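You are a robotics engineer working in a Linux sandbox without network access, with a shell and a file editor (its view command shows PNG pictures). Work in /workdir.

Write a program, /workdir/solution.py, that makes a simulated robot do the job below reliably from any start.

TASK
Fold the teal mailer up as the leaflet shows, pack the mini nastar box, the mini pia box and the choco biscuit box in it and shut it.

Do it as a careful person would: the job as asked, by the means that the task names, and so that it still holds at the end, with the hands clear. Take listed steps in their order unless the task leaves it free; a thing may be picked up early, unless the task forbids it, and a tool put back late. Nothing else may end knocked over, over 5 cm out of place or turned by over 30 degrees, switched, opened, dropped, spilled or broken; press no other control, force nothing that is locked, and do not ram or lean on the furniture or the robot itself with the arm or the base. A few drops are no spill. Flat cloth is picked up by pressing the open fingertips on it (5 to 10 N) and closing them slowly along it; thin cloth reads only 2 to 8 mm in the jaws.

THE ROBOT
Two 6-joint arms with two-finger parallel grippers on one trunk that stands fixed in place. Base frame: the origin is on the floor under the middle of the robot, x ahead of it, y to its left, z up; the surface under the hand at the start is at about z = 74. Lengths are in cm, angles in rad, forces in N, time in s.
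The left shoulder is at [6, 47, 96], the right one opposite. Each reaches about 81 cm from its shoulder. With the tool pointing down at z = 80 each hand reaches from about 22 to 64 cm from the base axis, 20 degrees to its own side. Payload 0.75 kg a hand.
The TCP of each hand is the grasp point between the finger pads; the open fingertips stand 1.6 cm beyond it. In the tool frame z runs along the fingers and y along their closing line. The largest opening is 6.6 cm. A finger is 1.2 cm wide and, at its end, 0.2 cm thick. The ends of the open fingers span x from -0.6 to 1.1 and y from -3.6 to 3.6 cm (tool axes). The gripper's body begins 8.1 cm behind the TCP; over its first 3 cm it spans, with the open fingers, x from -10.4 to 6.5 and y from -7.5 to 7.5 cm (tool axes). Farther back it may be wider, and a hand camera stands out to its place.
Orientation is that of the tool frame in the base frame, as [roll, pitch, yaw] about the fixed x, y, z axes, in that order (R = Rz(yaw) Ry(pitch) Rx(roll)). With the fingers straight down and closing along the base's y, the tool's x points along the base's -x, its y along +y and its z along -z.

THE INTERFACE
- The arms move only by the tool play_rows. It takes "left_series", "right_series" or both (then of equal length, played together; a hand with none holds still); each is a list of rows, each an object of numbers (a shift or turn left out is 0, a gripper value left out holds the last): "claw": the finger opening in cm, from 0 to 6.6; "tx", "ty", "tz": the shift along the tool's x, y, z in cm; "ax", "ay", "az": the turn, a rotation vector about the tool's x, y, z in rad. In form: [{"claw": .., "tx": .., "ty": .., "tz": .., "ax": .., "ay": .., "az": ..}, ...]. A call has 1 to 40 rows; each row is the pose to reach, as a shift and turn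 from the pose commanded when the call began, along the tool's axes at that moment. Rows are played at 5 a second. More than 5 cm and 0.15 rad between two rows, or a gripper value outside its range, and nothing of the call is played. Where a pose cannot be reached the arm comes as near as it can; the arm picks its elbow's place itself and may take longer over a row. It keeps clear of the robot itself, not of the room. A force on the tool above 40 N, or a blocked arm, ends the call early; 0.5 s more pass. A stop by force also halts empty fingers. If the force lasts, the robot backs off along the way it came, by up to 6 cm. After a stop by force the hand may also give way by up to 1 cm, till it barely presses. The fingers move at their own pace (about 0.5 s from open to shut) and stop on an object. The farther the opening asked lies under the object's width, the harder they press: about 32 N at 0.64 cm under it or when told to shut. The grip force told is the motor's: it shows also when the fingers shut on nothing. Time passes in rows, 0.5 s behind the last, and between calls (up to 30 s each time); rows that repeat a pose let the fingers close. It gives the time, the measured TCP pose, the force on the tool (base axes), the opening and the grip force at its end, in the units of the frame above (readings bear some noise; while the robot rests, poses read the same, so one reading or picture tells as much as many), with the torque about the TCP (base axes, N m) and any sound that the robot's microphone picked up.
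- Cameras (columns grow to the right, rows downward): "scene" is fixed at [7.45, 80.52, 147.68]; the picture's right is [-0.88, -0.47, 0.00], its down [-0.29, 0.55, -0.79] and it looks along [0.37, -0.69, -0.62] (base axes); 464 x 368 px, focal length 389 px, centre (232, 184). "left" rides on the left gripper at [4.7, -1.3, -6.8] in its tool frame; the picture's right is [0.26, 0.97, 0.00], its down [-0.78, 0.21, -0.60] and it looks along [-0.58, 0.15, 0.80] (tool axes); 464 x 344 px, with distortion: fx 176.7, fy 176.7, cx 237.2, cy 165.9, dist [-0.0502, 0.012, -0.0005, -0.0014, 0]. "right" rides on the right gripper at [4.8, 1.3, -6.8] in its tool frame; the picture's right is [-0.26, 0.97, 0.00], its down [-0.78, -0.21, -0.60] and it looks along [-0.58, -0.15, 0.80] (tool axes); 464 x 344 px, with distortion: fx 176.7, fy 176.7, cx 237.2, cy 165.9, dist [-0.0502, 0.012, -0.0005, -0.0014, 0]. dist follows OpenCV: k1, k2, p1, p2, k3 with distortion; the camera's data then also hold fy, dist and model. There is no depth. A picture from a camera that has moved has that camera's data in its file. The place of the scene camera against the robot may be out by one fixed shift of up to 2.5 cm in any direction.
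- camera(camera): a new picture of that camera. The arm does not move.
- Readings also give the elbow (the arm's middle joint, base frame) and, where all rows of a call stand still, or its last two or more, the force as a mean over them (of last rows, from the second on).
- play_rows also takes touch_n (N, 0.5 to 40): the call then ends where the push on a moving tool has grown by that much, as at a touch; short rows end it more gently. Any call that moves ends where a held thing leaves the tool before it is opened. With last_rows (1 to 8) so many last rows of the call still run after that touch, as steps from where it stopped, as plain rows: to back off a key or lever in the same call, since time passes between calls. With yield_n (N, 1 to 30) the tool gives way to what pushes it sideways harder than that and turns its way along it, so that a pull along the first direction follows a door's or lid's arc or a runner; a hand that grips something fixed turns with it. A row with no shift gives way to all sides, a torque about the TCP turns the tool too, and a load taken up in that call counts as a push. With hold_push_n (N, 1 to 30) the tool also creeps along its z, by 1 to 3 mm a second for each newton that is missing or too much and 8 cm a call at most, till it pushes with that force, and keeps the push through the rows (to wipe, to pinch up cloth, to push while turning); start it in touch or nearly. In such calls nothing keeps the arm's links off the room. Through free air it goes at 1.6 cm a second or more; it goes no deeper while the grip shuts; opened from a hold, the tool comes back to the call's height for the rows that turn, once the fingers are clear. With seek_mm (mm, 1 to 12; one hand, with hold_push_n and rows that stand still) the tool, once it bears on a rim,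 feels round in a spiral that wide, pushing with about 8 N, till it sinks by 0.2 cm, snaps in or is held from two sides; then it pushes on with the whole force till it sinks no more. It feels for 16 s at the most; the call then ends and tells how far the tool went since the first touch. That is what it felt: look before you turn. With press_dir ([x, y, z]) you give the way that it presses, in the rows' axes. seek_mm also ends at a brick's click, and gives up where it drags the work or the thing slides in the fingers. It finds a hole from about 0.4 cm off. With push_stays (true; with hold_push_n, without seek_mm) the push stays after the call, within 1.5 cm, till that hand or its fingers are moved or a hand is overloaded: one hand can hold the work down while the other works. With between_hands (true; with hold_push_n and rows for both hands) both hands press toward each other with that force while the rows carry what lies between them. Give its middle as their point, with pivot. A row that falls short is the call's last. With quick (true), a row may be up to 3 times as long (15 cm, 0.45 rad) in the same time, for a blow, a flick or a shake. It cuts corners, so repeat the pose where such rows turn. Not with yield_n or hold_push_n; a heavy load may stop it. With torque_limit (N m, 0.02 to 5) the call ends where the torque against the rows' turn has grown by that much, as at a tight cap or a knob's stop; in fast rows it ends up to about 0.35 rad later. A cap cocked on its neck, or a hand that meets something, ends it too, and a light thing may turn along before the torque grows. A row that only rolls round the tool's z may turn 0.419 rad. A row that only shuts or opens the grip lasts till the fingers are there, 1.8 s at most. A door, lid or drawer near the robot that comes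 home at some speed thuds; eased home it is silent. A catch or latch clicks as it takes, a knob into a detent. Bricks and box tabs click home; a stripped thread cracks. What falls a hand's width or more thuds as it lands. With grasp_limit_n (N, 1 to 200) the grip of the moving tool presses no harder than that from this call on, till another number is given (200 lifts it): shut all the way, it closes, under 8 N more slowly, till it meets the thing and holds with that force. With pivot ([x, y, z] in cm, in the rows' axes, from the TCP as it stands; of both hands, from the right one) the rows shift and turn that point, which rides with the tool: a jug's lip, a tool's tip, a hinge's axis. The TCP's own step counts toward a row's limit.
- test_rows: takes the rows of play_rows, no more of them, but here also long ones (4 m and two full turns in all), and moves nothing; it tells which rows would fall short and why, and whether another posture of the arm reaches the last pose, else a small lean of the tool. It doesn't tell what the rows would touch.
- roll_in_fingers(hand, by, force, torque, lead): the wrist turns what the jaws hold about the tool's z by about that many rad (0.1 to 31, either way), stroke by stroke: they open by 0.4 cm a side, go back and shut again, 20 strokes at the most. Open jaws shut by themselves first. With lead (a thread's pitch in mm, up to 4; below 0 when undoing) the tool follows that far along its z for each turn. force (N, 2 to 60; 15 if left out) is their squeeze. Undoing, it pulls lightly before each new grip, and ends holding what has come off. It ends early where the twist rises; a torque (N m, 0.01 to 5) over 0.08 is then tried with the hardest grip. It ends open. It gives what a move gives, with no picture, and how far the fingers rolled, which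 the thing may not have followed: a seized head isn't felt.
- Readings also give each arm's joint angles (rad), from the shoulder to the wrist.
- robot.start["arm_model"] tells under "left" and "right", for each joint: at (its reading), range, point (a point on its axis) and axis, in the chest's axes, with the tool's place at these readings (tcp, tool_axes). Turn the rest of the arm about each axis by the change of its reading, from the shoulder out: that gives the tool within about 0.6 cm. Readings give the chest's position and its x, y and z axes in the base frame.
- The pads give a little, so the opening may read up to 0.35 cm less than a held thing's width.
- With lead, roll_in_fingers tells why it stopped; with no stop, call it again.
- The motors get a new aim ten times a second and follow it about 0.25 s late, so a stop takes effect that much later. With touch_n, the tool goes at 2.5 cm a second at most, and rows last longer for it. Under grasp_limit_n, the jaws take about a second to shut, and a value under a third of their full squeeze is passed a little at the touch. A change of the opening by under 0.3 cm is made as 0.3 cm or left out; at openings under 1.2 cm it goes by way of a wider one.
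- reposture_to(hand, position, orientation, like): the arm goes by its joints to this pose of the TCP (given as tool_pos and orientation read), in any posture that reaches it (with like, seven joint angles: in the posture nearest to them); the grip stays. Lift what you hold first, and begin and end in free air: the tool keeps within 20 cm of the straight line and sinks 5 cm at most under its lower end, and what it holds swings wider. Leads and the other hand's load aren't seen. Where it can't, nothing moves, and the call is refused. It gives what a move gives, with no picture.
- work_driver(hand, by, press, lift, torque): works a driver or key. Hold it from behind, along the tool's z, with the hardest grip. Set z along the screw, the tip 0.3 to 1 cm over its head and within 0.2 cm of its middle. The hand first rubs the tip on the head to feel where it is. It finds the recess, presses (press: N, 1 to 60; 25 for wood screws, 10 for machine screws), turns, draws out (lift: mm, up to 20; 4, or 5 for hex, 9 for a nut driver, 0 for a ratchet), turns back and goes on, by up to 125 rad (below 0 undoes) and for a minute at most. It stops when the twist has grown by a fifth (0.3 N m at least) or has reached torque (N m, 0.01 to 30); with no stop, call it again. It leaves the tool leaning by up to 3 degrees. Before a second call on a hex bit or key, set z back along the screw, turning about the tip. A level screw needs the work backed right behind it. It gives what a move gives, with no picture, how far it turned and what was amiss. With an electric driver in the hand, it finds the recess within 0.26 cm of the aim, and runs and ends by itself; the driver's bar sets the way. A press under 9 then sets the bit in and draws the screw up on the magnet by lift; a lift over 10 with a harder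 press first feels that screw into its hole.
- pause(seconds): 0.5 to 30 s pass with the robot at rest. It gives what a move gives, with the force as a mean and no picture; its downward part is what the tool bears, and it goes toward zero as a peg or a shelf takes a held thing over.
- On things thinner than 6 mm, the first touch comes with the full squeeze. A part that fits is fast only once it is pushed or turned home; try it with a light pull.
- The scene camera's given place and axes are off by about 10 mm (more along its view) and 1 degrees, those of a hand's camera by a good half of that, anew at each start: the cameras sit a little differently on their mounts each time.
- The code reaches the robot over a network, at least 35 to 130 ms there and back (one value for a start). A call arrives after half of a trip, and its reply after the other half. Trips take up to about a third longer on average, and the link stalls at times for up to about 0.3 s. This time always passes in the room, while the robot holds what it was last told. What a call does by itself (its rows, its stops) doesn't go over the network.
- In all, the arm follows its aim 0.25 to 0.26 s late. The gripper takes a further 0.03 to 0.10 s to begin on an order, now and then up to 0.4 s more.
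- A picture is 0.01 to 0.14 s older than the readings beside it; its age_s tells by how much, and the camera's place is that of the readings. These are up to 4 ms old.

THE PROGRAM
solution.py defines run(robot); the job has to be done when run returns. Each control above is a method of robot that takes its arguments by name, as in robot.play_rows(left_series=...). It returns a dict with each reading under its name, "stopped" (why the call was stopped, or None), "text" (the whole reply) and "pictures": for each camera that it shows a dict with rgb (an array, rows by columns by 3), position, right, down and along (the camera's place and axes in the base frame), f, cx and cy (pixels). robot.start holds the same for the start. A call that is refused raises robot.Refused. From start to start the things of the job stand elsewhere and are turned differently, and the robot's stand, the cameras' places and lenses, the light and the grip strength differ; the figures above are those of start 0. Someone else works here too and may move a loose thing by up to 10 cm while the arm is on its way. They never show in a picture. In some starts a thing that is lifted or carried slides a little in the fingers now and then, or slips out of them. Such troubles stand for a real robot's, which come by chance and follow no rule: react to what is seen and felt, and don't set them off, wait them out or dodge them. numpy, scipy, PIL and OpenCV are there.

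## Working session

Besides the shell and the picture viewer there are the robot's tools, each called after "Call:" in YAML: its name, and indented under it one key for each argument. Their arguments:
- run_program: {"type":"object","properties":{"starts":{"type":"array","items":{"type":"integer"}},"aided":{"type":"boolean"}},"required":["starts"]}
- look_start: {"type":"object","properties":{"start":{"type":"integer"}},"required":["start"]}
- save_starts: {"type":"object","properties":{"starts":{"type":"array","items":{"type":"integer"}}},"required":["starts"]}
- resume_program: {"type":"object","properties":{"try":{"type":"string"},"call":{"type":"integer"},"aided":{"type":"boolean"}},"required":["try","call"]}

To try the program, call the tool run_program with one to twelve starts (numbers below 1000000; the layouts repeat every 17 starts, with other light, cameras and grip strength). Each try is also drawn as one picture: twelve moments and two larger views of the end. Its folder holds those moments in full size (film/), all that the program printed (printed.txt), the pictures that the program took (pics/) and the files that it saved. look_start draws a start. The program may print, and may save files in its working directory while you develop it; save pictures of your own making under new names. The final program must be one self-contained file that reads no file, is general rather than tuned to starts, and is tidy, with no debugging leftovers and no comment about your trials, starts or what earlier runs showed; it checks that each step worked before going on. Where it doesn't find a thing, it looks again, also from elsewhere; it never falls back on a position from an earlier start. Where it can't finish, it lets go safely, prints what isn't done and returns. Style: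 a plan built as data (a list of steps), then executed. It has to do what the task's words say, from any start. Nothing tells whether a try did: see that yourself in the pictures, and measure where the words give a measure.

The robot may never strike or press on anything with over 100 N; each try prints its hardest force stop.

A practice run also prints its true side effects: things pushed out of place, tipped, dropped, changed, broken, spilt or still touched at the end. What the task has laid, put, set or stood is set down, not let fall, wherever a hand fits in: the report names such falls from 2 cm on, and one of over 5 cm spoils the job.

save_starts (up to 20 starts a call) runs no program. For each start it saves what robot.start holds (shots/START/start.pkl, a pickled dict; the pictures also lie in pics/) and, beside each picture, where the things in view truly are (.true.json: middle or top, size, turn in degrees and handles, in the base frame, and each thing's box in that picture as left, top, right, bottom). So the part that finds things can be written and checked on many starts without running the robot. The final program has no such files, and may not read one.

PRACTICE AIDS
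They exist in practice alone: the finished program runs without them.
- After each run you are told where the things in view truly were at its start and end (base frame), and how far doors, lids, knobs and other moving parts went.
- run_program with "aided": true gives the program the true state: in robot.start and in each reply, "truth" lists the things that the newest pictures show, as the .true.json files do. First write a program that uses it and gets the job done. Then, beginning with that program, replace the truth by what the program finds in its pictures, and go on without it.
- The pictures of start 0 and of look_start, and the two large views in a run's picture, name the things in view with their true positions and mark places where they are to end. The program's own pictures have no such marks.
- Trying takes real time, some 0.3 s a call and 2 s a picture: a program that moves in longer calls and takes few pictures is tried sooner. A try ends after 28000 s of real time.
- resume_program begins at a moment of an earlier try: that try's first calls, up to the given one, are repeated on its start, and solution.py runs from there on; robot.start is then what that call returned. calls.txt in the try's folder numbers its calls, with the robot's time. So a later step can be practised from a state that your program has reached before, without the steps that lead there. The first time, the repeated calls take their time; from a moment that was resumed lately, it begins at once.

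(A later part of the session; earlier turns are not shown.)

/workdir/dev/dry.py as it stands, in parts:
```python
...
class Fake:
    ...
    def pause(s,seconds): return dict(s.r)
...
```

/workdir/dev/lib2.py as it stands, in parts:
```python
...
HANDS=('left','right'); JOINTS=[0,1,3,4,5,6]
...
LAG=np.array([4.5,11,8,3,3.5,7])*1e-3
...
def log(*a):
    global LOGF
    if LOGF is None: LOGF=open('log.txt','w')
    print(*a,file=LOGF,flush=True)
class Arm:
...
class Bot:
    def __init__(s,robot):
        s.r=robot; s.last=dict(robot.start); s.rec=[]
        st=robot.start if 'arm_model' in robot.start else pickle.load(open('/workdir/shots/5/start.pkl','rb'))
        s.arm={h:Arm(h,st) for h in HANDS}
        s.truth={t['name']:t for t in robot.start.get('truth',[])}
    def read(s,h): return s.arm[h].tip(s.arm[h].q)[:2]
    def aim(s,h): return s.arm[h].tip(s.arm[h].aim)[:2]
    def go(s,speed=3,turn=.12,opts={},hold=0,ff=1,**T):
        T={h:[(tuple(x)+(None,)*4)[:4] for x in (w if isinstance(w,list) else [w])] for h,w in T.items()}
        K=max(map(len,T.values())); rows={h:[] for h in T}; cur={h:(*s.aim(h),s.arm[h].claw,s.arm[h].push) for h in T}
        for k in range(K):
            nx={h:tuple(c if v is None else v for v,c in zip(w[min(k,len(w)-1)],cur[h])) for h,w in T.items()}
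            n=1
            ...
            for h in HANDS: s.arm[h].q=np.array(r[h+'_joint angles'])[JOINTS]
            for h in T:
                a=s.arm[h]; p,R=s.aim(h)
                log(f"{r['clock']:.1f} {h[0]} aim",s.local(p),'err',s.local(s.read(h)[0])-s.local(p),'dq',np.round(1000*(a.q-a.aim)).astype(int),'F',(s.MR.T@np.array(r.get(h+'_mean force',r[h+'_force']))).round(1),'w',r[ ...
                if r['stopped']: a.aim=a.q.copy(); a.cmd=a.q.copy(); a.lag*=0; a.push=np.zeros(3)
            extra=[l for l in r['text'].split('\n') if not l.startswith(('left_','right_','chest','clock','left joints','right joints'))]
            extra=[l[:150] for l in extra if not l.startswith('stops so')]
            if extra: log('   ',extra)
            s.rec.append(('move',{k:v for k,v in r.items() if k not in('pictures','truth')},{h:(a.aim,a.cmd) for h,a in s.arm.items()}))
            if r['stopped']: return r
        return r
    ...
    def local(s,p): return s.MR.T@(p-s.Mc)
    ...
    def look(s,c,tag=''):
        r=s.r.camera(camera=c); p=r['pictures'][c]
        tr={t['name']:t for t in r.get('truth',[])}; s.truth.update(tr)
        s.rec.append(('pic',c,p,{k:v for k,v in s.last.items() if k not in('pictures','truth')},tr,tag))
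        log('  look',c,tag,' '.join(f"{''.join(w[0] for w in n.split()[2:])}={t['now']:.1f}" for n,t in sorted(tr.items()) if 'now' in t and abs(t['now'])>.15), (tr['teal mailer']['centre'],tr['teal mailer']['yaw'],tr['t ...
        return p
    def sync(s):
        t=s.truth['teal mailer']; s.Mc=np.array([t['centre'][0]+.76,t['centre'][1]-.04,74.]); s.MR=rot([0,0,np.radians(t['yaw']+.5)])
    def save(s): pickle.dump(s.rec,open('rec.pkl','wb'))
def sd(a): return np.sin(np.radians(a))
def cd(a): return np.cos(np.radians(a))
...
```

```bash
cd /workdir; cat > dev/lg.sh <<'EOF'
#!/bin/bash
cat $(ls -d /workdir/runs/* | tail -1)/log.txt | sed 's/dq \[[^]]*\]//; s/  */ /g; s/\[ /[/g' | cut -c1-${2:-150} | tail -${1:-50}
EOF
chmod +x dev/lg.sh; dev/lg.sh 40
```

```text
 IK MISS right [54.25 -3.62 76.33] [-0.85 -0.6 -14.75 -2.55 3.6 -0. ] [0.61 1.2 0.05 0.34 1.6 1.78]
 IK MISS right [54.24 -3.62 75.75] [-0.88 -0.63 -15.34 -2.65 3.74 -0. ] [0.61 1.2 0.05 0.34 1.6 1.78]
 IK MISS right [54.24 -3.62 75.75] [-0.88 -0.63 -15.34 -2.65 3.74 -0. ] [0.61 1.2 0.05 0.34 1.6 1.78]
45.4 r aim [11.44 17.97 17.08] err [-0.61 1.17 -4.21] F [1.7 -3.1 -1.6] w 0.0 
 look right 20 ([34.9, 5.7, 74.1], -81.0, 0)
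 IK MISS right [55.08 -3. 90.49] [-0.02 -0.01 -0.27 -0.05 0.07 -0. ] [0.61 1.2 0.07 0.34 1.6 1.78]
 IK MISS right [55.04 -3. 89.89] [-0.03 -0.02 -0.42 -0.08 0.11 -0. ] [0.61 1.2 0.08 0.34 1.59 1.77]
 IK MISS right [55. -3.01 89.3 ] [-0.03 -0.02 -0.4 -0.07 0.1 -0. ] [0.61 1.2 0.1 0.34 1.58 1.77]
 IK MISS right [54.84 -3.02 86.92] [0.11 0.1 0.03 -0.01 0.03 0.02] [0.62 1.2 0.19 0.34 1.54 1.76]
 IK MISS right [54.8 -3.03 86.32] [-0.13 -0.07 -2.62 -0.46 0.68 0.01] [0.62 1.18 0.24 0.34 1.51 1.75]
 IK MISS right [54.76 -3.03 85.72] [0.19 0.16 0.03 0.01 0.02 0.01] [0.62 1.2 0.05 0.34 1.61 1.78]
 IK MISS right [54.72 -3.03 85.13] [0.4 0.35 0.09 0.03 0.04 0.02] [0.62 1.2 0.19 0.34 1.54 1.76]
 IK MISS right [54.68 -3.04 84.53] [0.57 0.51 -0.15 -0.01 0.14 0.04] [0.62 1.2 0.23 0.34 1.52 1.75]
 IK MISS right [54.64 -3.04 83.94] [0.67 0.59 -6.7 -0.48 0.8 0.06] [0.62 1.2 0.16 0.34 1.55 1.76]
 IK MISS right [54.6 -3.04 83.34] [0.67 0.58 -7.29 -0.57 0.92 0.07] [0.62 1.2 0.17 0.34 1.55 1.76]
 IK MISS right [54.56 -3.05 82.75] [0.52 0.49 -2.01 -0.37 0.66 0.06] [0.62 1.2 0.2 0.34 1.53 1.76]
 IK MISS right [54.52 -3.05 82.15] [-0.32 -0.13 -6.38 -1.11 1.68 0.03] [0.62 1.13 0.43 0.35 1.42 1.72]
 IK MISS right [54.48 -3.06 81.56] [-0.35 -0.14 -6.97 -1.22 1.83 0.03] [0.62 1.13 0.43 0.34 1.42 1.72]
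 IK MISS right [54.44 -3.06 80.96] [-0.38 -0.16 -7.57 -1.32 1.99 0.03] [0.62 1.13 0.43 0.34 1.42 1.72]
 IK MISS right [54.4 -3.06 80.37] [-0.41 -0.17 -8.16 -1.43 2.14 0.04] [0.62 1.13 0.43 0.34 1.42 1.72]
 IK MISS right [54.36 -3.07 79.77] [-0.44 -0.19 -8.75 -1.53 2.3 0.04] [0.62 1.13 0.43 0.34 1.42 1.72]
 IK MISS right [54.32 -3.07 79.17] [-0.47 -0.2 -9.35 -1.64 2.46 0.04] [0.62 1.13 0.43 0.34 1.42 1.72]
 IK MISS right [54.28 -3.07 78.58] [-0.5 -0.21 -9.94 -1.74 2.61 0.05] [0.62 1.13 0.43 0.34 1.42 1.72]
 IK MISS right [54.24 -3.08 77.98] [-0.53 -0.23 -10.53 -1.85 2.77 0.05] [0.62 1.13 0.43 0.34 1.42 1.72]
 IK MISS right [54.2 -3.08 77.39] [-0.56 -0.24 -11.13 -1.96 2.93 0.05] [0.62 1.13 0.43 0.34 1.42 1.73]
 IK MISS right [54.16 -3.08 76.79] [-0.6 -0.26 -11.72 -2.06 3.08 0.05] [0.62 1.13 0.43 0.34 1.42 1.73]
 IK MISS right [54.16 -3.08 76.79] [-0.6 -0.26 -11.72 -2.06 3.08 0.05] [0.62 1.13 0.43 0.34 1.42 1.73]
47.5 r aim [11.75 16.62 9.52] err [-0.87 2.07 0.99] F [2.6 -4.1 1.3] w 0.0 
 ['right hand out of reach, approached as far as the arm can: row 6 (row 6: joint 2 at its end (1 is at the shoulder); short by 0.6 cm and 0.017 rad)'
 look right 35 ([34.9, 5.7, 74.1], -81.0, 0)
 IK MISS right [53.88 -3.26 82.35] [-0.28 -0.2 -2.35 -0.42 0.58 -0. ] [0.62 1.2 0.2 0.34 1.53 1.77]
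 IK MISS right [53.9 -3.14 81.76] [-0.2 -0.15 -9.02 -1.29 1.77 -0. ] [0.62 1.2 0.05 0.34 1.64 1.8 ]
 IK MISS right [53.92 -3.02 81.18] [0.53 0.44 0.04 -0.07 0.15 0.08] [0.63 1.2 0.11 0.33 1.58 1.78]
 IK MISS right [53.94 -2.9 80.59] [-0.49 -0.26 -7.65 -1.36 1.99 0.03] [0.63 1.14 0.44 0.34 1.42 1.73]
 IK MISS right [53.96 -2.78 80.01] [-0.42 -0.18 -8.23 -1.46 2.16 0.04] [0.63 1.12 0.44 0.34 1.42 1.73]
 IK MISS right [53.98 -2.66 79.42] [-0.34 -0.1 -8.81 -1.57 2.32 0.04] [0.63 1.11 0.44 0.34 1.42 1.74]
 IK MISS right [54. -2.54 78.83] [-0.26 -0.02 -9.39 -1.67 2.49 0.05] [0.63 1.1 0.44 0.34 1.42 1.74]
 IK MISS right [54.02 -2.42 78.25] [-0.18 0.06 -9.97 -1.78 2.65 0.06] [0.63 1.09 0.44 0.34 1.42 1.74]
 IK MISS right [54.04 -2.3 77.66] [-0.11 0.14 -10.55 -1.88 2.82 0.06] [0.63 1.09 0.44 0.34 1.43 1.74]
 IK MISS right [54.04 -2.3 77.66] [-0.11 0.14 -10.55 -1.88 2.82 0.06] [0.63 1.09 0.44 0.34 1.43 1.74]
```

```bash
cd /workdir; sed -i "s#| sed 's/dq#| grep -v 'IK MISS' | sed 's/dq#" dev/lg.sh; dev/lg.sh 100 | head -24
```

```text
3.2 l aim [-5. 0. 10.] err [-0.07 -0.02 -0.01] F [1.8 0.1 3. ] w 6.61 
3.2 r aim [20. -0. 10.] err [-0.19 -0.03 -0.13] F [-0.3 1.3 2. ] w 6.61 
4.5 l aim [-5. -0. 2.] err [-0. 0.14 -0.15] F [-3. -2.8 4.3] w 6.61 
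5.7 l aim [-5. -0. 0.6] err [0.11 0.13 0.1 ] F [-4. -4.6 5.3] w 6.61 
8.2 l aim [-5. -0. 0.6] err [0.09 0.18 -0. ] F [-6.4 -3.4 25.7] w 6.61 
 look right ([34.9, 5.7, 74.1], -82.0, 0)
A scoop
10.1 r aim [23.05 2.6 3.8 ] err [-0.29 -0.05 -0.03] F [2.4 -5.3 4.3] w 6.61 
11.7 r aim [22.35 2.6 2.95] err [0. 0.07 -0.07] F [6.3 -8.9 7.8] w 6.55 
 look right ([34.9, 5.7, 74.1], -82.0, 0)
13.4 r aim [22.15 2.6 2.95] err [-0.19 0.13 -0.11] F [13.7 -7.6 5.9] w 6.61 
 look right ([34.9, 5.7, 74.1], -82.0, 0)
14.7 r aim [21.85 2.6 2.95] err [0.11 0.31 -0.05] F [18.8 -4.9 5.2] w 6.61 
 look right ([34.9, 5.7, 74.1], -81.0, 0)
16.3 r aim [21.85 2.6 4.3 ] err [-0.11 0.26 -0. ] F [11.2 7.5 -3.5] w 6.61 
 look right riw=5.8 rwt=4.7 ([34.9, 5.7, 74.1], -81.0, 0)
18.2 r aim [21.65 2.6 6.3 ] err [-0.78 0.22 0.52] F [4.7 10. -2.4] w 6.61 
 look right riw=16.3 rwt=14.6 ([34.9, 5.7, 74.1], -81.0, 0)
20.1 r aim [24.25 2.6 10.8 ] err [-0.16 -0.06 -0.11] F [-1.8 7.5 -4.9] w 6.61 
 look right riw=1.0 row=0.5 rwt=-1.3 ([34.9, 5.7, 74.1], -81.0, 0)
B wing
24.1 r aim [11.7 18.26 13.31] err [-0.24 -0.07 -0.24] F [1.6 -3.9 1.3] w 6.61 
26.5 r aim [12.25 16.93 16.67] err [-0.62 1.07 -4.18] F [1.5 -3.1 1.6] w 6.61 
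 ['right hand out of reach, approached as far as the arm can: row 8 (row 8: the arm is stretched; short by 1.1 cm and 0.017 rad)']
```

```bash
cd /workdir; ls runs/016_start5/pics/*right.png | head -9; python3 - <<'EOF'
import glob
from PIL import Image
fs=sorted(glob.glob('runs/016_start5/pics/*right.png'))[2:7]
ims=[Image.open(f).convert('RGB').crop((90,70,250,210)).resize((400,350),Image.BICUBIC) for f in fs]
W=Image.new('RGB',(400*len(ims),350))
for k,i in enumerate(ims): W.paste(i,(400*k,0))
W.save('m.png')
EOF
```

```text
runs/016_start5/pics/000_right.png
runs/016_start5/pics/006_right.png
runs/016_start5/pics/010_right.png
runs/016_start5/pics/012_right.png
runs/016_start5/pics/014_right.png
runs/016_start5/pics/016_right.png
runs/016_start5/pics/019_right.png
runs/016_start5/pics/021_right.png
runs/016_start5/pics/026_right.png
```

View /workdir/m.png

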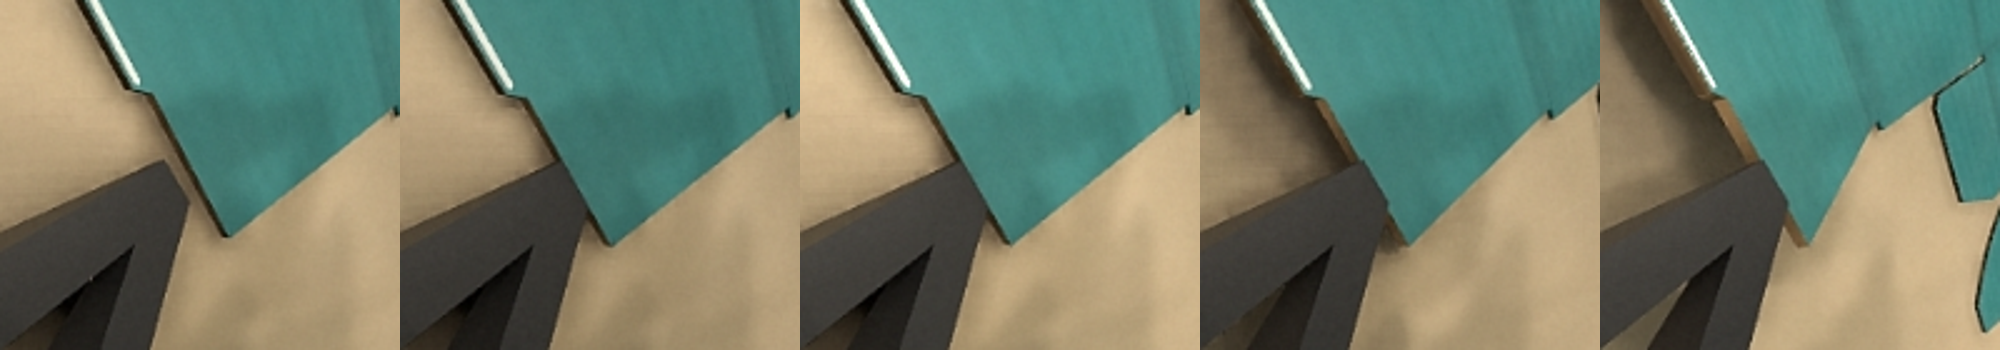

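```bash
cd /workdir; cat > dev/e6.py <<'EOF'
def lift(b,edge,hinge,v,al,f,angs):
    P,F=b.P,b.F; w=6.6
    log('====',al,f)
    RR=F([-cd(al),0,-sd(al)],[-1,0,0]); o=RR[:,1]*w/2
    b.go(right=[(P(edge+1,v,6)+o,RR,w,(0,0,0)),(P(edge+1,v,1.5)+o,)],speed=2)
    b.go(right=[(P(edge+.7,v,.1)+o,),(P(edge+.1,v,.05)+o,)],speed=.3)
    b.go(right=(P(edge-.1,v,.05)+o,RR,w,(-8,0,0)),speed=.3)
    p0=b.local(b.read('right')[0]-o); L=p0[0]-hinge; log('p0',p0)
    b.go(right=(None,None,0),hold=4,opts=dict(grasp_limit_n=f))
    for a in angs:
        b.go(right=[(P(hinge+L*cd(a),p0[1],p0[2]+L*sd(a))+o,RR,0,(-8*cd(a),0,-8*sd(a)*.5))],speed=2,hold=1)
        b.look('right',a)
    b.go(right=[(None,None,6.6,(0,0,0)),(P(edge+2,v,L*sd(a)+1)+o,)]); b.look('right','free')
def main(b):
    P,F=b.P,b.F
    RL=F([sd(40),0,-cd(40)],[0,1,0])
    b.go(left=(P(-5,-6,10),RL,6.6),right=(P(14,-8,10),F([-cd(80),0,-sd(80)],[-1,0,0]),0))
    b.go(left=(P(-5,-6,2),RL,6.6))
    b.go(left=(P(-5,-6,.6),RL,6.6),speed=.5)
    b.go(left=(P(-5,-6,.6),RL,6.6,(0,0,-20)),hold=2)
    b.look('right'); b.sync()
    lift(b,12.86,8.5,-8,80,8,[10,20,30,40,50])
    RR=F([-cd(50),0,-sd(50)],[-1,0,0]); o=RR[:,1]*3.3; v=-8
    b.go(right=[(P(14,v,3)+o,RR),(P(13.6,v,.5)+o,),(P(12,v,.5)+o,)],speed=1); b.look('right','under')
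    arc=lambda a,r=3.6:(P(8.48+r*cd(a)+.15*sd(a),v,.15+r*sd(a)-.15*cd(a))+o,)
    a0=10
    for top in (60,90,120,150):
        b.go(right=[arc(a) for a in range(a0+10,top+1,10)],hold=1); b.look('right',top)
        a0=max(10,top-60)
        b.go(right=[arc(a) for a in range(top-10,a0-1,-10)],hold=1); b.look('right','free')
    b.r.pause(seconds=20); b.look('right','later')
    b.look('scene')
EOF
cat dev/lib2.py dev/e6.py > solution.py; python3 dev/dry.py
```

```text
dry time 38.69999999999999
```

Call:
run_program:
  starts: [5]
  aided: true

```text
start 5: the program ran to its end; ended at 70 s after 42 calls; force stops 0; side effects: post box is still touched; post box front is still touched; post box right front ear is still touched; picture: runs/017_start5/film.png
truly, at the start (base frame, cm): teal mailer middle [34.9, 5.8, 74.1], turned -82.0 degrees; mini nastar box middle [22.4, 25.3, 74.8], turned 104.0 degrees; teal mailer inside top [35.2, 5.9, 74.3], turned -82.0 degrees; mini pia box middle [34.4, -26.7, 74.8], turned 109.0 degrees; choco biscuit box middle [61.8, -10.9, 74.8], turned -160.0 degrees; teal mailer left back ear middle [41.6, 17.5, 74.1], turned to 0.0 degrees (shut 90.0, open 0.0); teal mailer left outer wall middle [33.1, 18.2, 74.1], turned to -0.0 degrees (shut 90.0, open 0.0); teal mailer left wall top middle [32.5, 22.1, 74.1], turned to 0.0 degrees (shut 90.0, open 0.0); teal mailer back wall middle [43.3, 7.0, 74.1], turned to -0.0 degrees (shut 90.0, open 0.0); teal mailer left inner wall middle [32.0, 26.0, 74.1], turned to 0.0 degrees (shut 90.0, open 0.0); teal mailer left lid wing middle [50.0, 18.4, 74.1], turned to 0.0 degrees (shut 90.0, open 0.0); teal mailer left front ear middle [25.0, 15.1, 74.1], turned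 to -0.0 degrees (shut 90.0, open 0.0); teal mailer right wall top middle [37.2, -10.5, 74.1], turned to 0.0 degrees (shut 90.0, open 0.0); teal mailer right inner wall middle [37.8, -14.4, 74.1], turned to 0.0 degrees (shut 90.0, open 0.0); teal mailer right outer wall middle [36.6, -6.6, 74.1], turned to -0.0 degrees (shut 90.0, open 0.0); teal mailer right front ear middle [28.1, -5.9, 74.1], turned to -0.0 degrees (shut 90.0, open 0.0)
truly, at the end (base frame, cm): teal mailer middle [35.0, 5.7, 74.2], turned -82.0 degrees; mini nastar box middle [22.4, 25.3, 74.8], turned 104.0 degrees; teal mailer inside top [35.4, 5.7, 74.3], turned -82.0 degrees; mini pia box middle [34.4, -26.7, 74.8], turned 109.0 degrees; choco biscuit box middle [61.8, -10.9, 74.8], turned -160.0 degrees; teal mailer right front ear middle [27.9, -4.1, 76.3], turned to 86.5 degrees (shut 90.0, open 0.0); teal mailer left front ear middle [25.1, 15.0, 74.2], turned to 0.0 degrees (shut 90.0, open 0.0); teal mailer front wall middle [26.5, 4.4, 74.1], turned to -0.0 degrees (shut 90.0, open 0.0); teal mailer left outer wall middle [33.1, 18.1, 74.1], turned to 0.0 degrees (shut 90.0, open 0.0); teal mailer right outer wall middle [36.8, -6.7, 74.2], turned to -0.0 degrees (shut 90.0, open 0.0); teal mailer left wall top middle [32.5, 22.0, 74.2], turned to -0.0 degrees (shut 90.0, open 0.0); teal mailer right wall top middle [37.4, -10.6, 74.2], turned to -0.0 degrees (shut 90.0, open 0.0); teal mailer left back ear middle [41.7, 17.5, 74.2], turned to 0.0 degrees (shut 90.0, open 0.0); teal mailer back wall middle [43.4, 7.0, 74.2], turned to -0.0 degrees (shut 90.0, open 0.0); teal mailer left inner wall middle [32.0, 25.8, 74.2], turned to -0.0 degrees (shut 90.0, open 0.0); teal mailer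 right inner wall middle [38.0, -14.5, 74.2], turned to 0.0 degrees (shut 90.0, open 0.0)
truly, parts that move: teal mailer left back ear turns from 90 (shut) to 0 (open) degrees: 0 at the start, 0 to 0 on the way, 0 at the end; teal mailer left outer wall turns from 90 (shut) to 0 (open) degrees: -0 at the start, -0 to -0 on the way, 0 at the end; teal mailer left wall top turns from 90 (shut) to 0 (open) degrees: 0 at the start, 0 to 0 on the way, -0 at the end; teal mailer back wall turns from 90 (shut) to 0 (open) degrees: -0 at the start, -0 to -0 on the way, -0 at the end; teal mailer left inner wall turns from 90 (shut) to 0 (open) degrees: 0 at the start, 0 to 0 on the way, -0 at the end; teal mailer left lid wing turns from 90 (shut) to 0 (open) degrees: 0 at the start, 0 to 0 on the way, 0 at the end; teal mailer left front ear turns from 90 (shut) to 0 (open) degrees: -0 at the start, -0 to -0 on the way, 0 at the end; teal mailer right wall top turns from 90 (shut) to 0 (open) degrees: 0 at the start, 0 to 0 on the way, -0 at the end
```

```bash
cd /workdir; dev/lg.sh 40 110
```

```text
8.2 l aim [-5. -6. 0.6] err [0.16 0.23 -0.02] F [-6.6 -3. 24. ] w 6.61 
 look right ([35.0, 5.7, 74.2], -82.0, 0)
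==== 80 8
10.2 r aim [10.61 -8. 2.07] err [-0.06 -0.03 -0.14] F [-0.6 2. 3. ] w 6.61 
12.5 r aim [9.71 -8. 0.62] err [0.21 0.21 -0.13] F [9.3 -6.3 3.9] w 6.61 
13.7 r aim [9.51 -8. 0.62] err [0.11 0.09 -0.15] F [13.5 -4.3 2.5] w 6.61 
p0 [12.87 -7.91 -0.1 ]
20.1 r aim [9.51 -8. 0.62] err [0.16 0.07 -0.15] F [14.7 -4.8 3. ] w 6.44 
21.6 r aim [9.55 -7.91 1.24] err [0.18 0.06 -0.5 ] F [4.4 3.1 -6.3] w 6.3 
 look right 10 rfe=3.4 ([35.0, 5.7, 74.2], -82.0, 0)
23.3 r aim [9.35 -7.91 1.97] err [0.59 0.1 -0.52] F [9.7 -0.6 -3.2] w 5.65 
 look right 20 rfe=13.9 ([35.0, 5.7, 74.2], -82.0, 0)
24.9 r aim [9.03 -7.91 2.66] err [0.9 0.02 -0.68] F [12.3 -1.3 -2.7] w 5.35 
 look right 30 rfe=21.6 ([35.0, 5.7, 74.2], -82.0, 0)
26.0 r aim [8.6 -7.91 3.28] err [1.01 0.09 -0.66] F [12.6 -3.5 -0.4] w 5.33 
 look right 40 rfe=31.0 ([35.0, 5.7, 74.2], -82.0, 0)
27.1 r aim [8.06 -7.91 3.82] err [1.01 0.06 -0.48] F [14. -6.3 3.5] w 5.33 
 look right 50 rfe=43.1 ([35.0, 5.7, 74.1], -82.0, 0)
28.6 r aim [11.61 -8. 4.92] err [0.24 0.31 -0.29] F [-7.5 5.8 -2.9] w 6.61 
 look right free rfe=16.9 ([35.0, 5.7, 74.2], -82.0, 0)
31.4 r aim [9.47 -8. 2.62] err [0.02 0.11 -0.2 ] F [4.8 -4.8 2.9] w 6.61 
 look right under rfe=16.9 ([35.0, 5.7, 74.2], -82.0, 0)
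33.3 r aim [7.88 -8. 5.31] err [0.36 0.17 -0.45] F [2.9 -1. -4.9] w 6.61 
 look right 60 rfe=51.2 ([35.0, 5.7, 74.2], -82.0, 0)
35.2 r aim [9.52 -8. 2.75] err [-0.08 0.23 -0.08] F [-1.9 0.9 2.7] w 6.61 
 look right free rfe=23.6 ([35.0, 5.7, 74.2], -82.0, 0)
37.7 r aim [6.1 -8. 5.87] err [0.26 0.29 -0.25] F [8. -5.4 2. ] w 6.61 
 look right 90 rfe=82.9 ([35.0, 5.7, 74.2], -82.0, 0)
39.8 r aim [9.14 -8. 3.94] err [-0.07 0.09 -0.05] F [-2.2 1.2 2.6] w 6.61 
 look right free rfe=40.5 ([35.0, 5.7, 74.2], -82.0, 0)
42.6 r aim [4.28 -8. 5.46] err [0.19 0.21 -0.21] F [8.2 -5.9 3.1] w 6.61 
 look right 120 rfe=115.3 ([35.0, 5.7, 74.2], -82.0, 0)
44.7 r aim [7.88 -8. 5.31] err [-0.07 0.06 -0.18] F [-5.9 5.7 -4.7] w 6.61 
 look right free rfe=57.7 ([35.0, 5.7, 74.2], -82.0, 0)
47.4 r aim [2.91 -8. 4.2 ] err [0.12 0.36 -0.01] F [6.4 -3.6 4.1] w 6.61 
 look right 150 rfe=147.2 ([35.0, 5.7, 74.2], -82.0, 0)
49.5 r aim [6.1 -8. 5.87] err [0.07 -0.01 -0.37] F [-6.1 5.6 -4. ] w 6.61 
 look right free rfe=86.5 ([35.0, 5.7, 74.2], -82.0, 0)
 look right later rfe=86.5 ([35.0, 5.7, 74.2], -82.0, 0)
 look scene rfe=86.5 ([35.0, 5.7, 74.2], -82.0, 0)
```

```bash
cd /workdir; grep -n . runs/017_start5/calls.txt | sed -n '18,24p'; python3 - <<'EOF'
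s=open('/workdir/dev/lib2.py').read()
s=s.replace("""        s.arm={h:Arm(h,st) for h in HANDS}
""","""        s.arm={h:Arm(h,st) for h in HANDS}
        if st is not robot.start:
            r=robot.pause(seconds=.5); s.last=r
            for h,a in s.arm.items():
                a.q=np.array(r[h+'_joint angles'])[JOINTS]; a.aim=a.q.copy(); a.claw=r[h+'_gripper_width']
                rec=[x for x in pickle.load(open(f'/workdir/runs/{FROM}/rec.pkl','rb')) if x[0]=='move' and x[1]['clock']<r['clock']-.3][-1]
                a.aim,a.cmd=rec[2][h][:2]; a.lag=np.clip(a.cmd-a.aim,-LAG,LAG)
                if len(rec[2][h])>2: a.claw,a.push,a.lag=rec[2][h][2:]
""").replace("{h:(a.aim,a.cmd) for","{h:(a.aim,a.cmd,a.claw,a.push,a.lag) for")
open('/workdir/dev/lib2.py','w').write(s)
EOF
cat > dev/e7.py <<'EOF'
FROM='017_start5'
def main(b):
    P,F=b.P,b.F
    b.look('right'); b.sync()
    RR=F([-cd(50),0,-sd(50)],[-1,0,0]); o=RR[:,1]*3.3; v=-8
    arc=lambda a,r=3.6:(P(8.48+r*cd(a)+.15*sd(a),v,.15+r*sd(a)-.15*cd(a))+o,)
    for top in (50,70,90,90,110,130,150,165):
        b.go(right=[arc(a) for a in range(10,top+1,10)]+[arc(top)],hold=1,turn=.14); b.look('right',top)
        b.go(right=[arc(a) for a in range(top-10,0,-15)]+[(P(12.3,v,.5)+o,)],hold=1); b.look('right','free')
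    b.r.pause(seconds=30); b.look('right','later')
EOF
cat dev/lib2.py dev/e7.py > solution.py
```

```text
18:18 27.1 s play_rows
19:19 27.2 s camera
20:20 28.6 s play_rows
21:21 28.7 s camera
22:22 31.4 s play_rows
23:23 31.4 s camera
24:24 33.3 s play_rows
```

Call:
resume_program:
  try: "017_start5"
  call: 22
  aided: true

```text
start 5: the program ran to its end; ended at 108 s after 35 calls; force stops 0; side effects: post box is still touched; post box front is still touched; picture: runs/018_start5/film.png
truly, at the start (base frame, cm): teal mailer middle [34.9, 5.8, 74.1], turned -82.0 degrees; mini nastar box middle [22.4, 25.3, 74.8], turned 104.0 degrees; teal mailer inside top [35.2, 5.9, 74.3], turned -82.0 degrees; mini pia box middle [34.4, -26.7, 74.8], turned 109.0 degrees; choco biscuit box middle [61.8, -10.9, 74.8], turned -160.0 degrees; teal mailer left back ear middle [41.6, 17.5, 74.1], turned to 0.0 degrees (shut 90.0, open 0.0); teal mailer left outer wall middle [33.1, 18.2, 74.1], turned to -0.0 degrees (shut 90.0, open 0.0); teal mailer left wall top middle [32.5, 22.1, 74.1], turned to 0.0 degrees (shut 90.0, open 0.0); teal mailer back wall middle [43.3, 7.0, 74.1], turned to -0.0 degrees (shut 90.0, open 0.0); teal mailer left inner wall middle [32.0, 26.0, 74.1], turned to 0.0 degrees (shut 90.0, open 0.0); teal mailer left lid wing middle [50.0, 18.4, 74.1], turned to 0.0 degrees (shut 90.0, open 0.0); teal mailer left front ear middle [25.0, 15.1, 74.1], turned to -0.0 degrees (shut 90.0, open 0.0); teal mailer right wall top middle [37.2, -10.5, 74.1], turned to 0.0 degrees (shut 90.0, open 0.0); teal mailer right inner wall middle [37.8, -14.4, 74.1], turned to 0.0 degrees (shut 90.0, open 0.0); teal mailer right outer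 wall middle [36.6, -6.6, 74.1], turned to -0.0 degrees (shut 90.0, open 0.0); teal mailer right front ear middle [28.1, -5.9, 74.1], turned to -0.0 degrees (shut 90.0, open 0.0)
truly, at the end (base frame, cm): teal mailer middle [35.0, 5.7, 74.2], turned -82.0 degrees; mini nastar box middle [22.4, 25.3, 74.8], turned 104.0 degrees; teal mailer inside top [35.4, 5.7, 74.3], turned -82.0 degrees; mini pia box middle [34.4, -26.7, 74.8], turned 109.0 degrees; choco biscuit box middle [61.8, -10.9, 74.8], turned -160.0 degrees; teal mailer right front ear middle [27.9, -4.0, 76.3], turned to 89.2 degrees (shut 90.0, open 0.0); teal mailer left front ear middle [25.1, 15.0, 74.2], turned to 0.0 degrees (shut 90.0, open 0.0); teal mailer front wall middle [26.5, 4.4, 74.1], turned to -0.0 degrees (shut 90.0, open 0.0); teal mailer right outer wall middle [36.8, -6.7, 74.2], turned to -0.0 degrees (shut 90.0, open 0.0); teal mailer left outer wall middle [33.1, 18.1, 74.1], turned to 0.0 degrees (shut 90.0, open 0.0); teal mailer right wall top middle [37.4, -10.6, 74.2], turned to 0.0 degrees (shut 90.0, open 0.0); teal mailer left wall top middle [32.5, 22.0, 74.2], turned to -0.0 degrees (shut 90.0, open 0.0); teal mailer right inner wall middle [38.0, -14.5, 74.2], turned to 0.0 degrees (shut 90.0, open 0.0); teal mailer left back ear middle [41.7, 17.5, 74.2], turned to 0.0 degrees (shut 90.0, open 0.0); teal mailer back wall middle [43.4, 6.9, 74.2], turned to -0.0 degrees (shut 90.0, open 0.0); teal mailer left inner wall middle [32.0, 25.8, 74.2], turned to -0.0 degrees (shut 90.0, open 0.0)
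truly, parts that move: teal mailer left back ear turns from 90 (shut) to 0 (open) degrees: 0 at the start, 0 to 0 on the way, 0 at the end; teal mailer left outer wall turns from 90 (shut) to 0 (open) degrees: -0 at the start, -0 to -0 on the way, 0 at the end; teal mailer left wall top turns from 90 (shut) to 0 (open) degrees: 0 at the start, 0 to 0 on the way, -0 at the end; teal mailer back wall turns from 90 (shut) to 0 (open) degrees: -0 at the start, -0 to -0 on the way, -0 at the end; teal mailer left inner wall turns from 90 (shut) to 0 (open) degrees: 0 at the start, 0 to 0 on the way, -0 at the end; teal mailer left lid wing turns from 90 (shut) to 0 (open) degrees: 0 at the start, 0 to 0 on the way, 0 at the end; teal mailer left front ear turns from 90 (shut) to 0 (open) degrees: -0 at the start, -0 to -0 on the way, 0 at the end; teal mailer right wall top turns from 90 (shut) to 0 (open) degrees: 0 at the start, 0 to 0 on the way, 0 at the end
```

```bash
cd /workdir; dev/lg.sh 40 60 | grep look | cut -c1-32
```

```text
 look right rfe=16.9 ([35.0, 5.7
 look right 50 rfe=43.6 ([35.0, 
 look right free rfe=20.0 ([35.0
 look right 70 rfe=59.8 ([35.0, 
 look right free rfe=28.5 ([35.0
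 look right 90 rfe=87.8 ([35.0, 
 look right free rfe=43.6 ([35.0
 look right 90 rfe=86.9 ([35.0, 
 look right free rfe=45.8 ([35.0
 look right 110 rfe=108.3 ([35.0
 look right free rfe=54.8 ([35.0
 look right 130 rfe=129.8 ([35.0
 look right free rfe=66.7 ([35.0
 look right 150 rfe=154.4 ([35.0
 look right free rfe=80.4 ([35.0
 look right 165 rfe=168.9 ([35.0
 look right free rfe=89.2 ([35.0
 look right later rfe=89.2 ([35.
```

```bash
cd /workdir; cat > dev/e7.py <<'EOF'
FROM='017_start5'
def main(b):
    P,F=b.P,b.F
    b.look('right'); b.sync()
    RR=F([-cd(50),0,-sd(50)],[-1,0,0]); o=RR[:,1]*3.3; v=-8
    arc=lambda a,r=3.6:(P(8.48+r*cd(a)+.15*sd(a),v,.15+r*sd(a)-.15*cd(a))+o,)
    for top,t in ((90,0),(90,3),(90,30),(140,30)):
        b.go(right=[arc(a) for a in range(10,top+1,10)]+[arc(top)],hold=1,turn=.14)
        if t: b.r.pause(seconds=t)
        b.look('right',(top,t))
        b.go(right=[arc(a) for a in range(top-10,0,-15)]+[(P(12.3,v,.5)+o,)],hold=1); b.look('right','free')
    b.go(right=[(P(14,v,2)+o,),(P(14,v,8)+o,),(P(8,v,8),F([0,0,-1],[-1,0,0]),0),(P(7,v,3),)])
    arc=lambda a,r=3.4:(P(8.48+r*cd(a)-.2*sd(a),v,.15+r*sd(a)+.2*cd(a)),)
    for low in (50,25,0):
        b.go(right=[arc(a) for a in range(100,low-1,-10)]+[arc(low)],hold=8); b.look('right',low)
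        b.go(right=[arc(a) for a in range(low,111,15)],hold=1); b.look('right','free')
    b.r.pause(seconds=30); b.look('right','later')
EOF
cat dev/lib2.py dev/e7.py > solution.py
```

```text
(no output)
```

Call:
resume_program:
  try: "017_start5"
  call: 22
  aided: true

```text
start 5: the program ran to its end; ended at 172 s after 35 calls; force stops 0; side effects: post box is still touched; post box front is still touched; post box right front ear is still touched; picture: runs/019_start5/film.png
truly, at the start (base frame, cm): teal mailer middle [34.9, 5.8, 74.1], turned -82.0 degrees; mini nastar box middle [22.4, 25.3, 74.8], turned 104.0 degrees; teal mailer inside top [35.2, 5.9, 74.3], turned -82.0 degrees; mini pia box middle [34.4, -26.7, 74.8], turned 109.0 degrees; choco biscuit box middle [61.8, -10.9, 74.8], turned -160.0 degrees; teal mailer left back ear middle [41.6, 17.5, 74.1], turned to 0.0 degrees (shut 90.0, open 0.0); teal mailer left outer wall middle [33.1, 18.2, 74.1], turned to -0.0 degrees (shut 90.0, open 0.0); teal mailer left wall top middle [32.5, 22.1, 74.1], turned to 0.0 degrees (shut 90.0, open 0.0); teal mailer back wall middle [43.3, 7.0, 74.1], turned to -0.0 degrees (shut 90.0, open 0.0); teal mailer left inner wall middle [32.0, 26.0, 74.1], turned to 0.0 degrees (shut 90.0, open 0.0); teal mailer left lid wing middle [50.0, 18.4, 74.1], turned to 0.0 degrees (shut 90.0, open 0.0); teal mailer left front ear middle [25.0, 15.1, 74.1], turned to -0.0 degrees (shut 90.0, open 0.0); teal mailer right wall top middle [37.2, -10.5, 74.1], turned to 0.0 degrees (shut 90.0, open 0.0); teal mailer right inner wall middle [37.8, -14.4, 74.1], turned to 0.0 degrees (shut 90.0, open 0.0); teal mailer right outer wall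 middle [36.6, -6.6, 74.1], turned to -0.0 degrees (shut 90.0, open 0.0); teal mailer right front ear middle [28.1, -5.9, 74.1], turned to -0.0 degrees (shut 90.0, open 0.0)
truly, at the end (base frame, cm): teal mailer middle [35.0, 5.7, 74.1], turned -81.0 degrees; mini nastar box middle [22.4, 25.3, 74.8], turned 104.0 degrees; teal mailer inside top [35.4, 5.7, 74.3], turned -81.0 degrees; mini pia box middle [34.4, -26.7, 74.8], turned 109.0 degrees; choco biscuit box middle [61.8, -10.9, 74.8], turned -160.0 degrees; teal mailer right front ear middle [28.0, -4.6, 76.2], turned to 72.7 degrees (shut 90.0, open 0.0); teal mailer left front ear middle [25.1, 15.0, 74.2], turned to 0.1 degrees (shut 90.0, open 0.0); teal mailer front wall middle [26.5, 4.4, 74.1], turned to -0.0 degrees (shut 90.0, open 0.0); teal mailer left outer wall middle [33.1, 18.0, 74.2], turned to 0.1 degrees (shut 90.0, open 0.0); teal mailer right outer wall middle [36.8, -6.7, 74.1], turned to -0.0 degrees (shut 90.0, open 0.0); teal mailer right wall top middle [37.4, -10.6, 74.1], turned to -0.0 degrees (shut 90.0, open 0.0); teal mailer left wall top middle [32.5, 22.0, 74.2], turned to -0.0 degrees (shut 90.0, open 0.0); teal mailer right inner wall middle [38.0, -14.5, 74.1], turned to 0.0 degrees (shut 90.0, open 0.0); teal mailer left back ear middle [41.7, 17.5, 74.2], turned to 0.1 degrees (shut 90.0, open 0.0); teal mailer back wall middle [43.4, 6.9, 74.1], turned to -0.0 degrees (shut 90.0, open 0.0); teal mailer left inner wall middle [32.0, 25.8, 74.2], turned to -0.0 degrees (shut 90.0, open 0.0)
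truly, parts that move: teal mailer left back ear turns from 90 (shut) to 0 (open) degrees: 0 at the start, 0 to 0.1 on the way, 0.1 at the end; teal mailer left outer wall turns from 90 (shut) to 0 (open) degrees: -0 at the start, -0 to 0.1 on the way, 0.1 at the end; teal mailer left wall top turns from 90 (shut) to 0 (open) degrees: 0 at the start, 0 to 0 on the way, -0 at the end; teal mailer back wall turns from 90 (shut) to 0 (open) degrees: -0 at the start, -0 to -0 on the way, -0 at the end; teal mailer left inner wall turns from 90 (shut) to 0 (open) degrees: 0 at the start, 0 to 0 on the way, -0 at the end; teal mailer left lid wing turns from 90 (shut) to 0 (open) degrees: 0 at the start, 0 to 0 on the way, 0 at the end; teal mailer left front ear turns from 90 (shut) to 0 (open) degrees: -0 at the start, -0 to 0.1 on the way, 0.1 at the end; teal mailer right wall top turns from 90 (shut) to 0 (open) degrees: 0 at the start, 0 to 0 on the way, -0 at the end
```

```bash
cd /workdir; dev/lg.sh 40 60 | grep look | cut -c1-36
```

```text
 look right rfe=16.9 ([35.0, 5.7, 74
 look right (90, 0) rfe=85.7 ([35.0,
 look right free rfe=42.5 ([35.0, 5.
 look right (90, 3) rfe=86.4 ([35.0,
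 look right free rfe=48.6 ([35.0, 5.
 look right (90, 30) rfe=87.9 ([35.0
 look right free rfe=51.0 ([35.0, 5.
 look right (140, 30) rfe=142.4 ([35
 look right free rfe=85.0 ([35.0, 5.
 look right 50 rfe=66.4 ([35.0, 5.7,
 look right free rfe=108.0 ([35.0, 5
 look right 25 rfe=62.6 ([35.0, 5.7,
 look right free rfe=98.5 ([35.0, 5.
 look right 0 rfe=43.1 ([35.0, 5.7, 
 look right free rfe=72.4 ([35.0, 5.
 look right later rfe=72.7 ([35.0, 5
```

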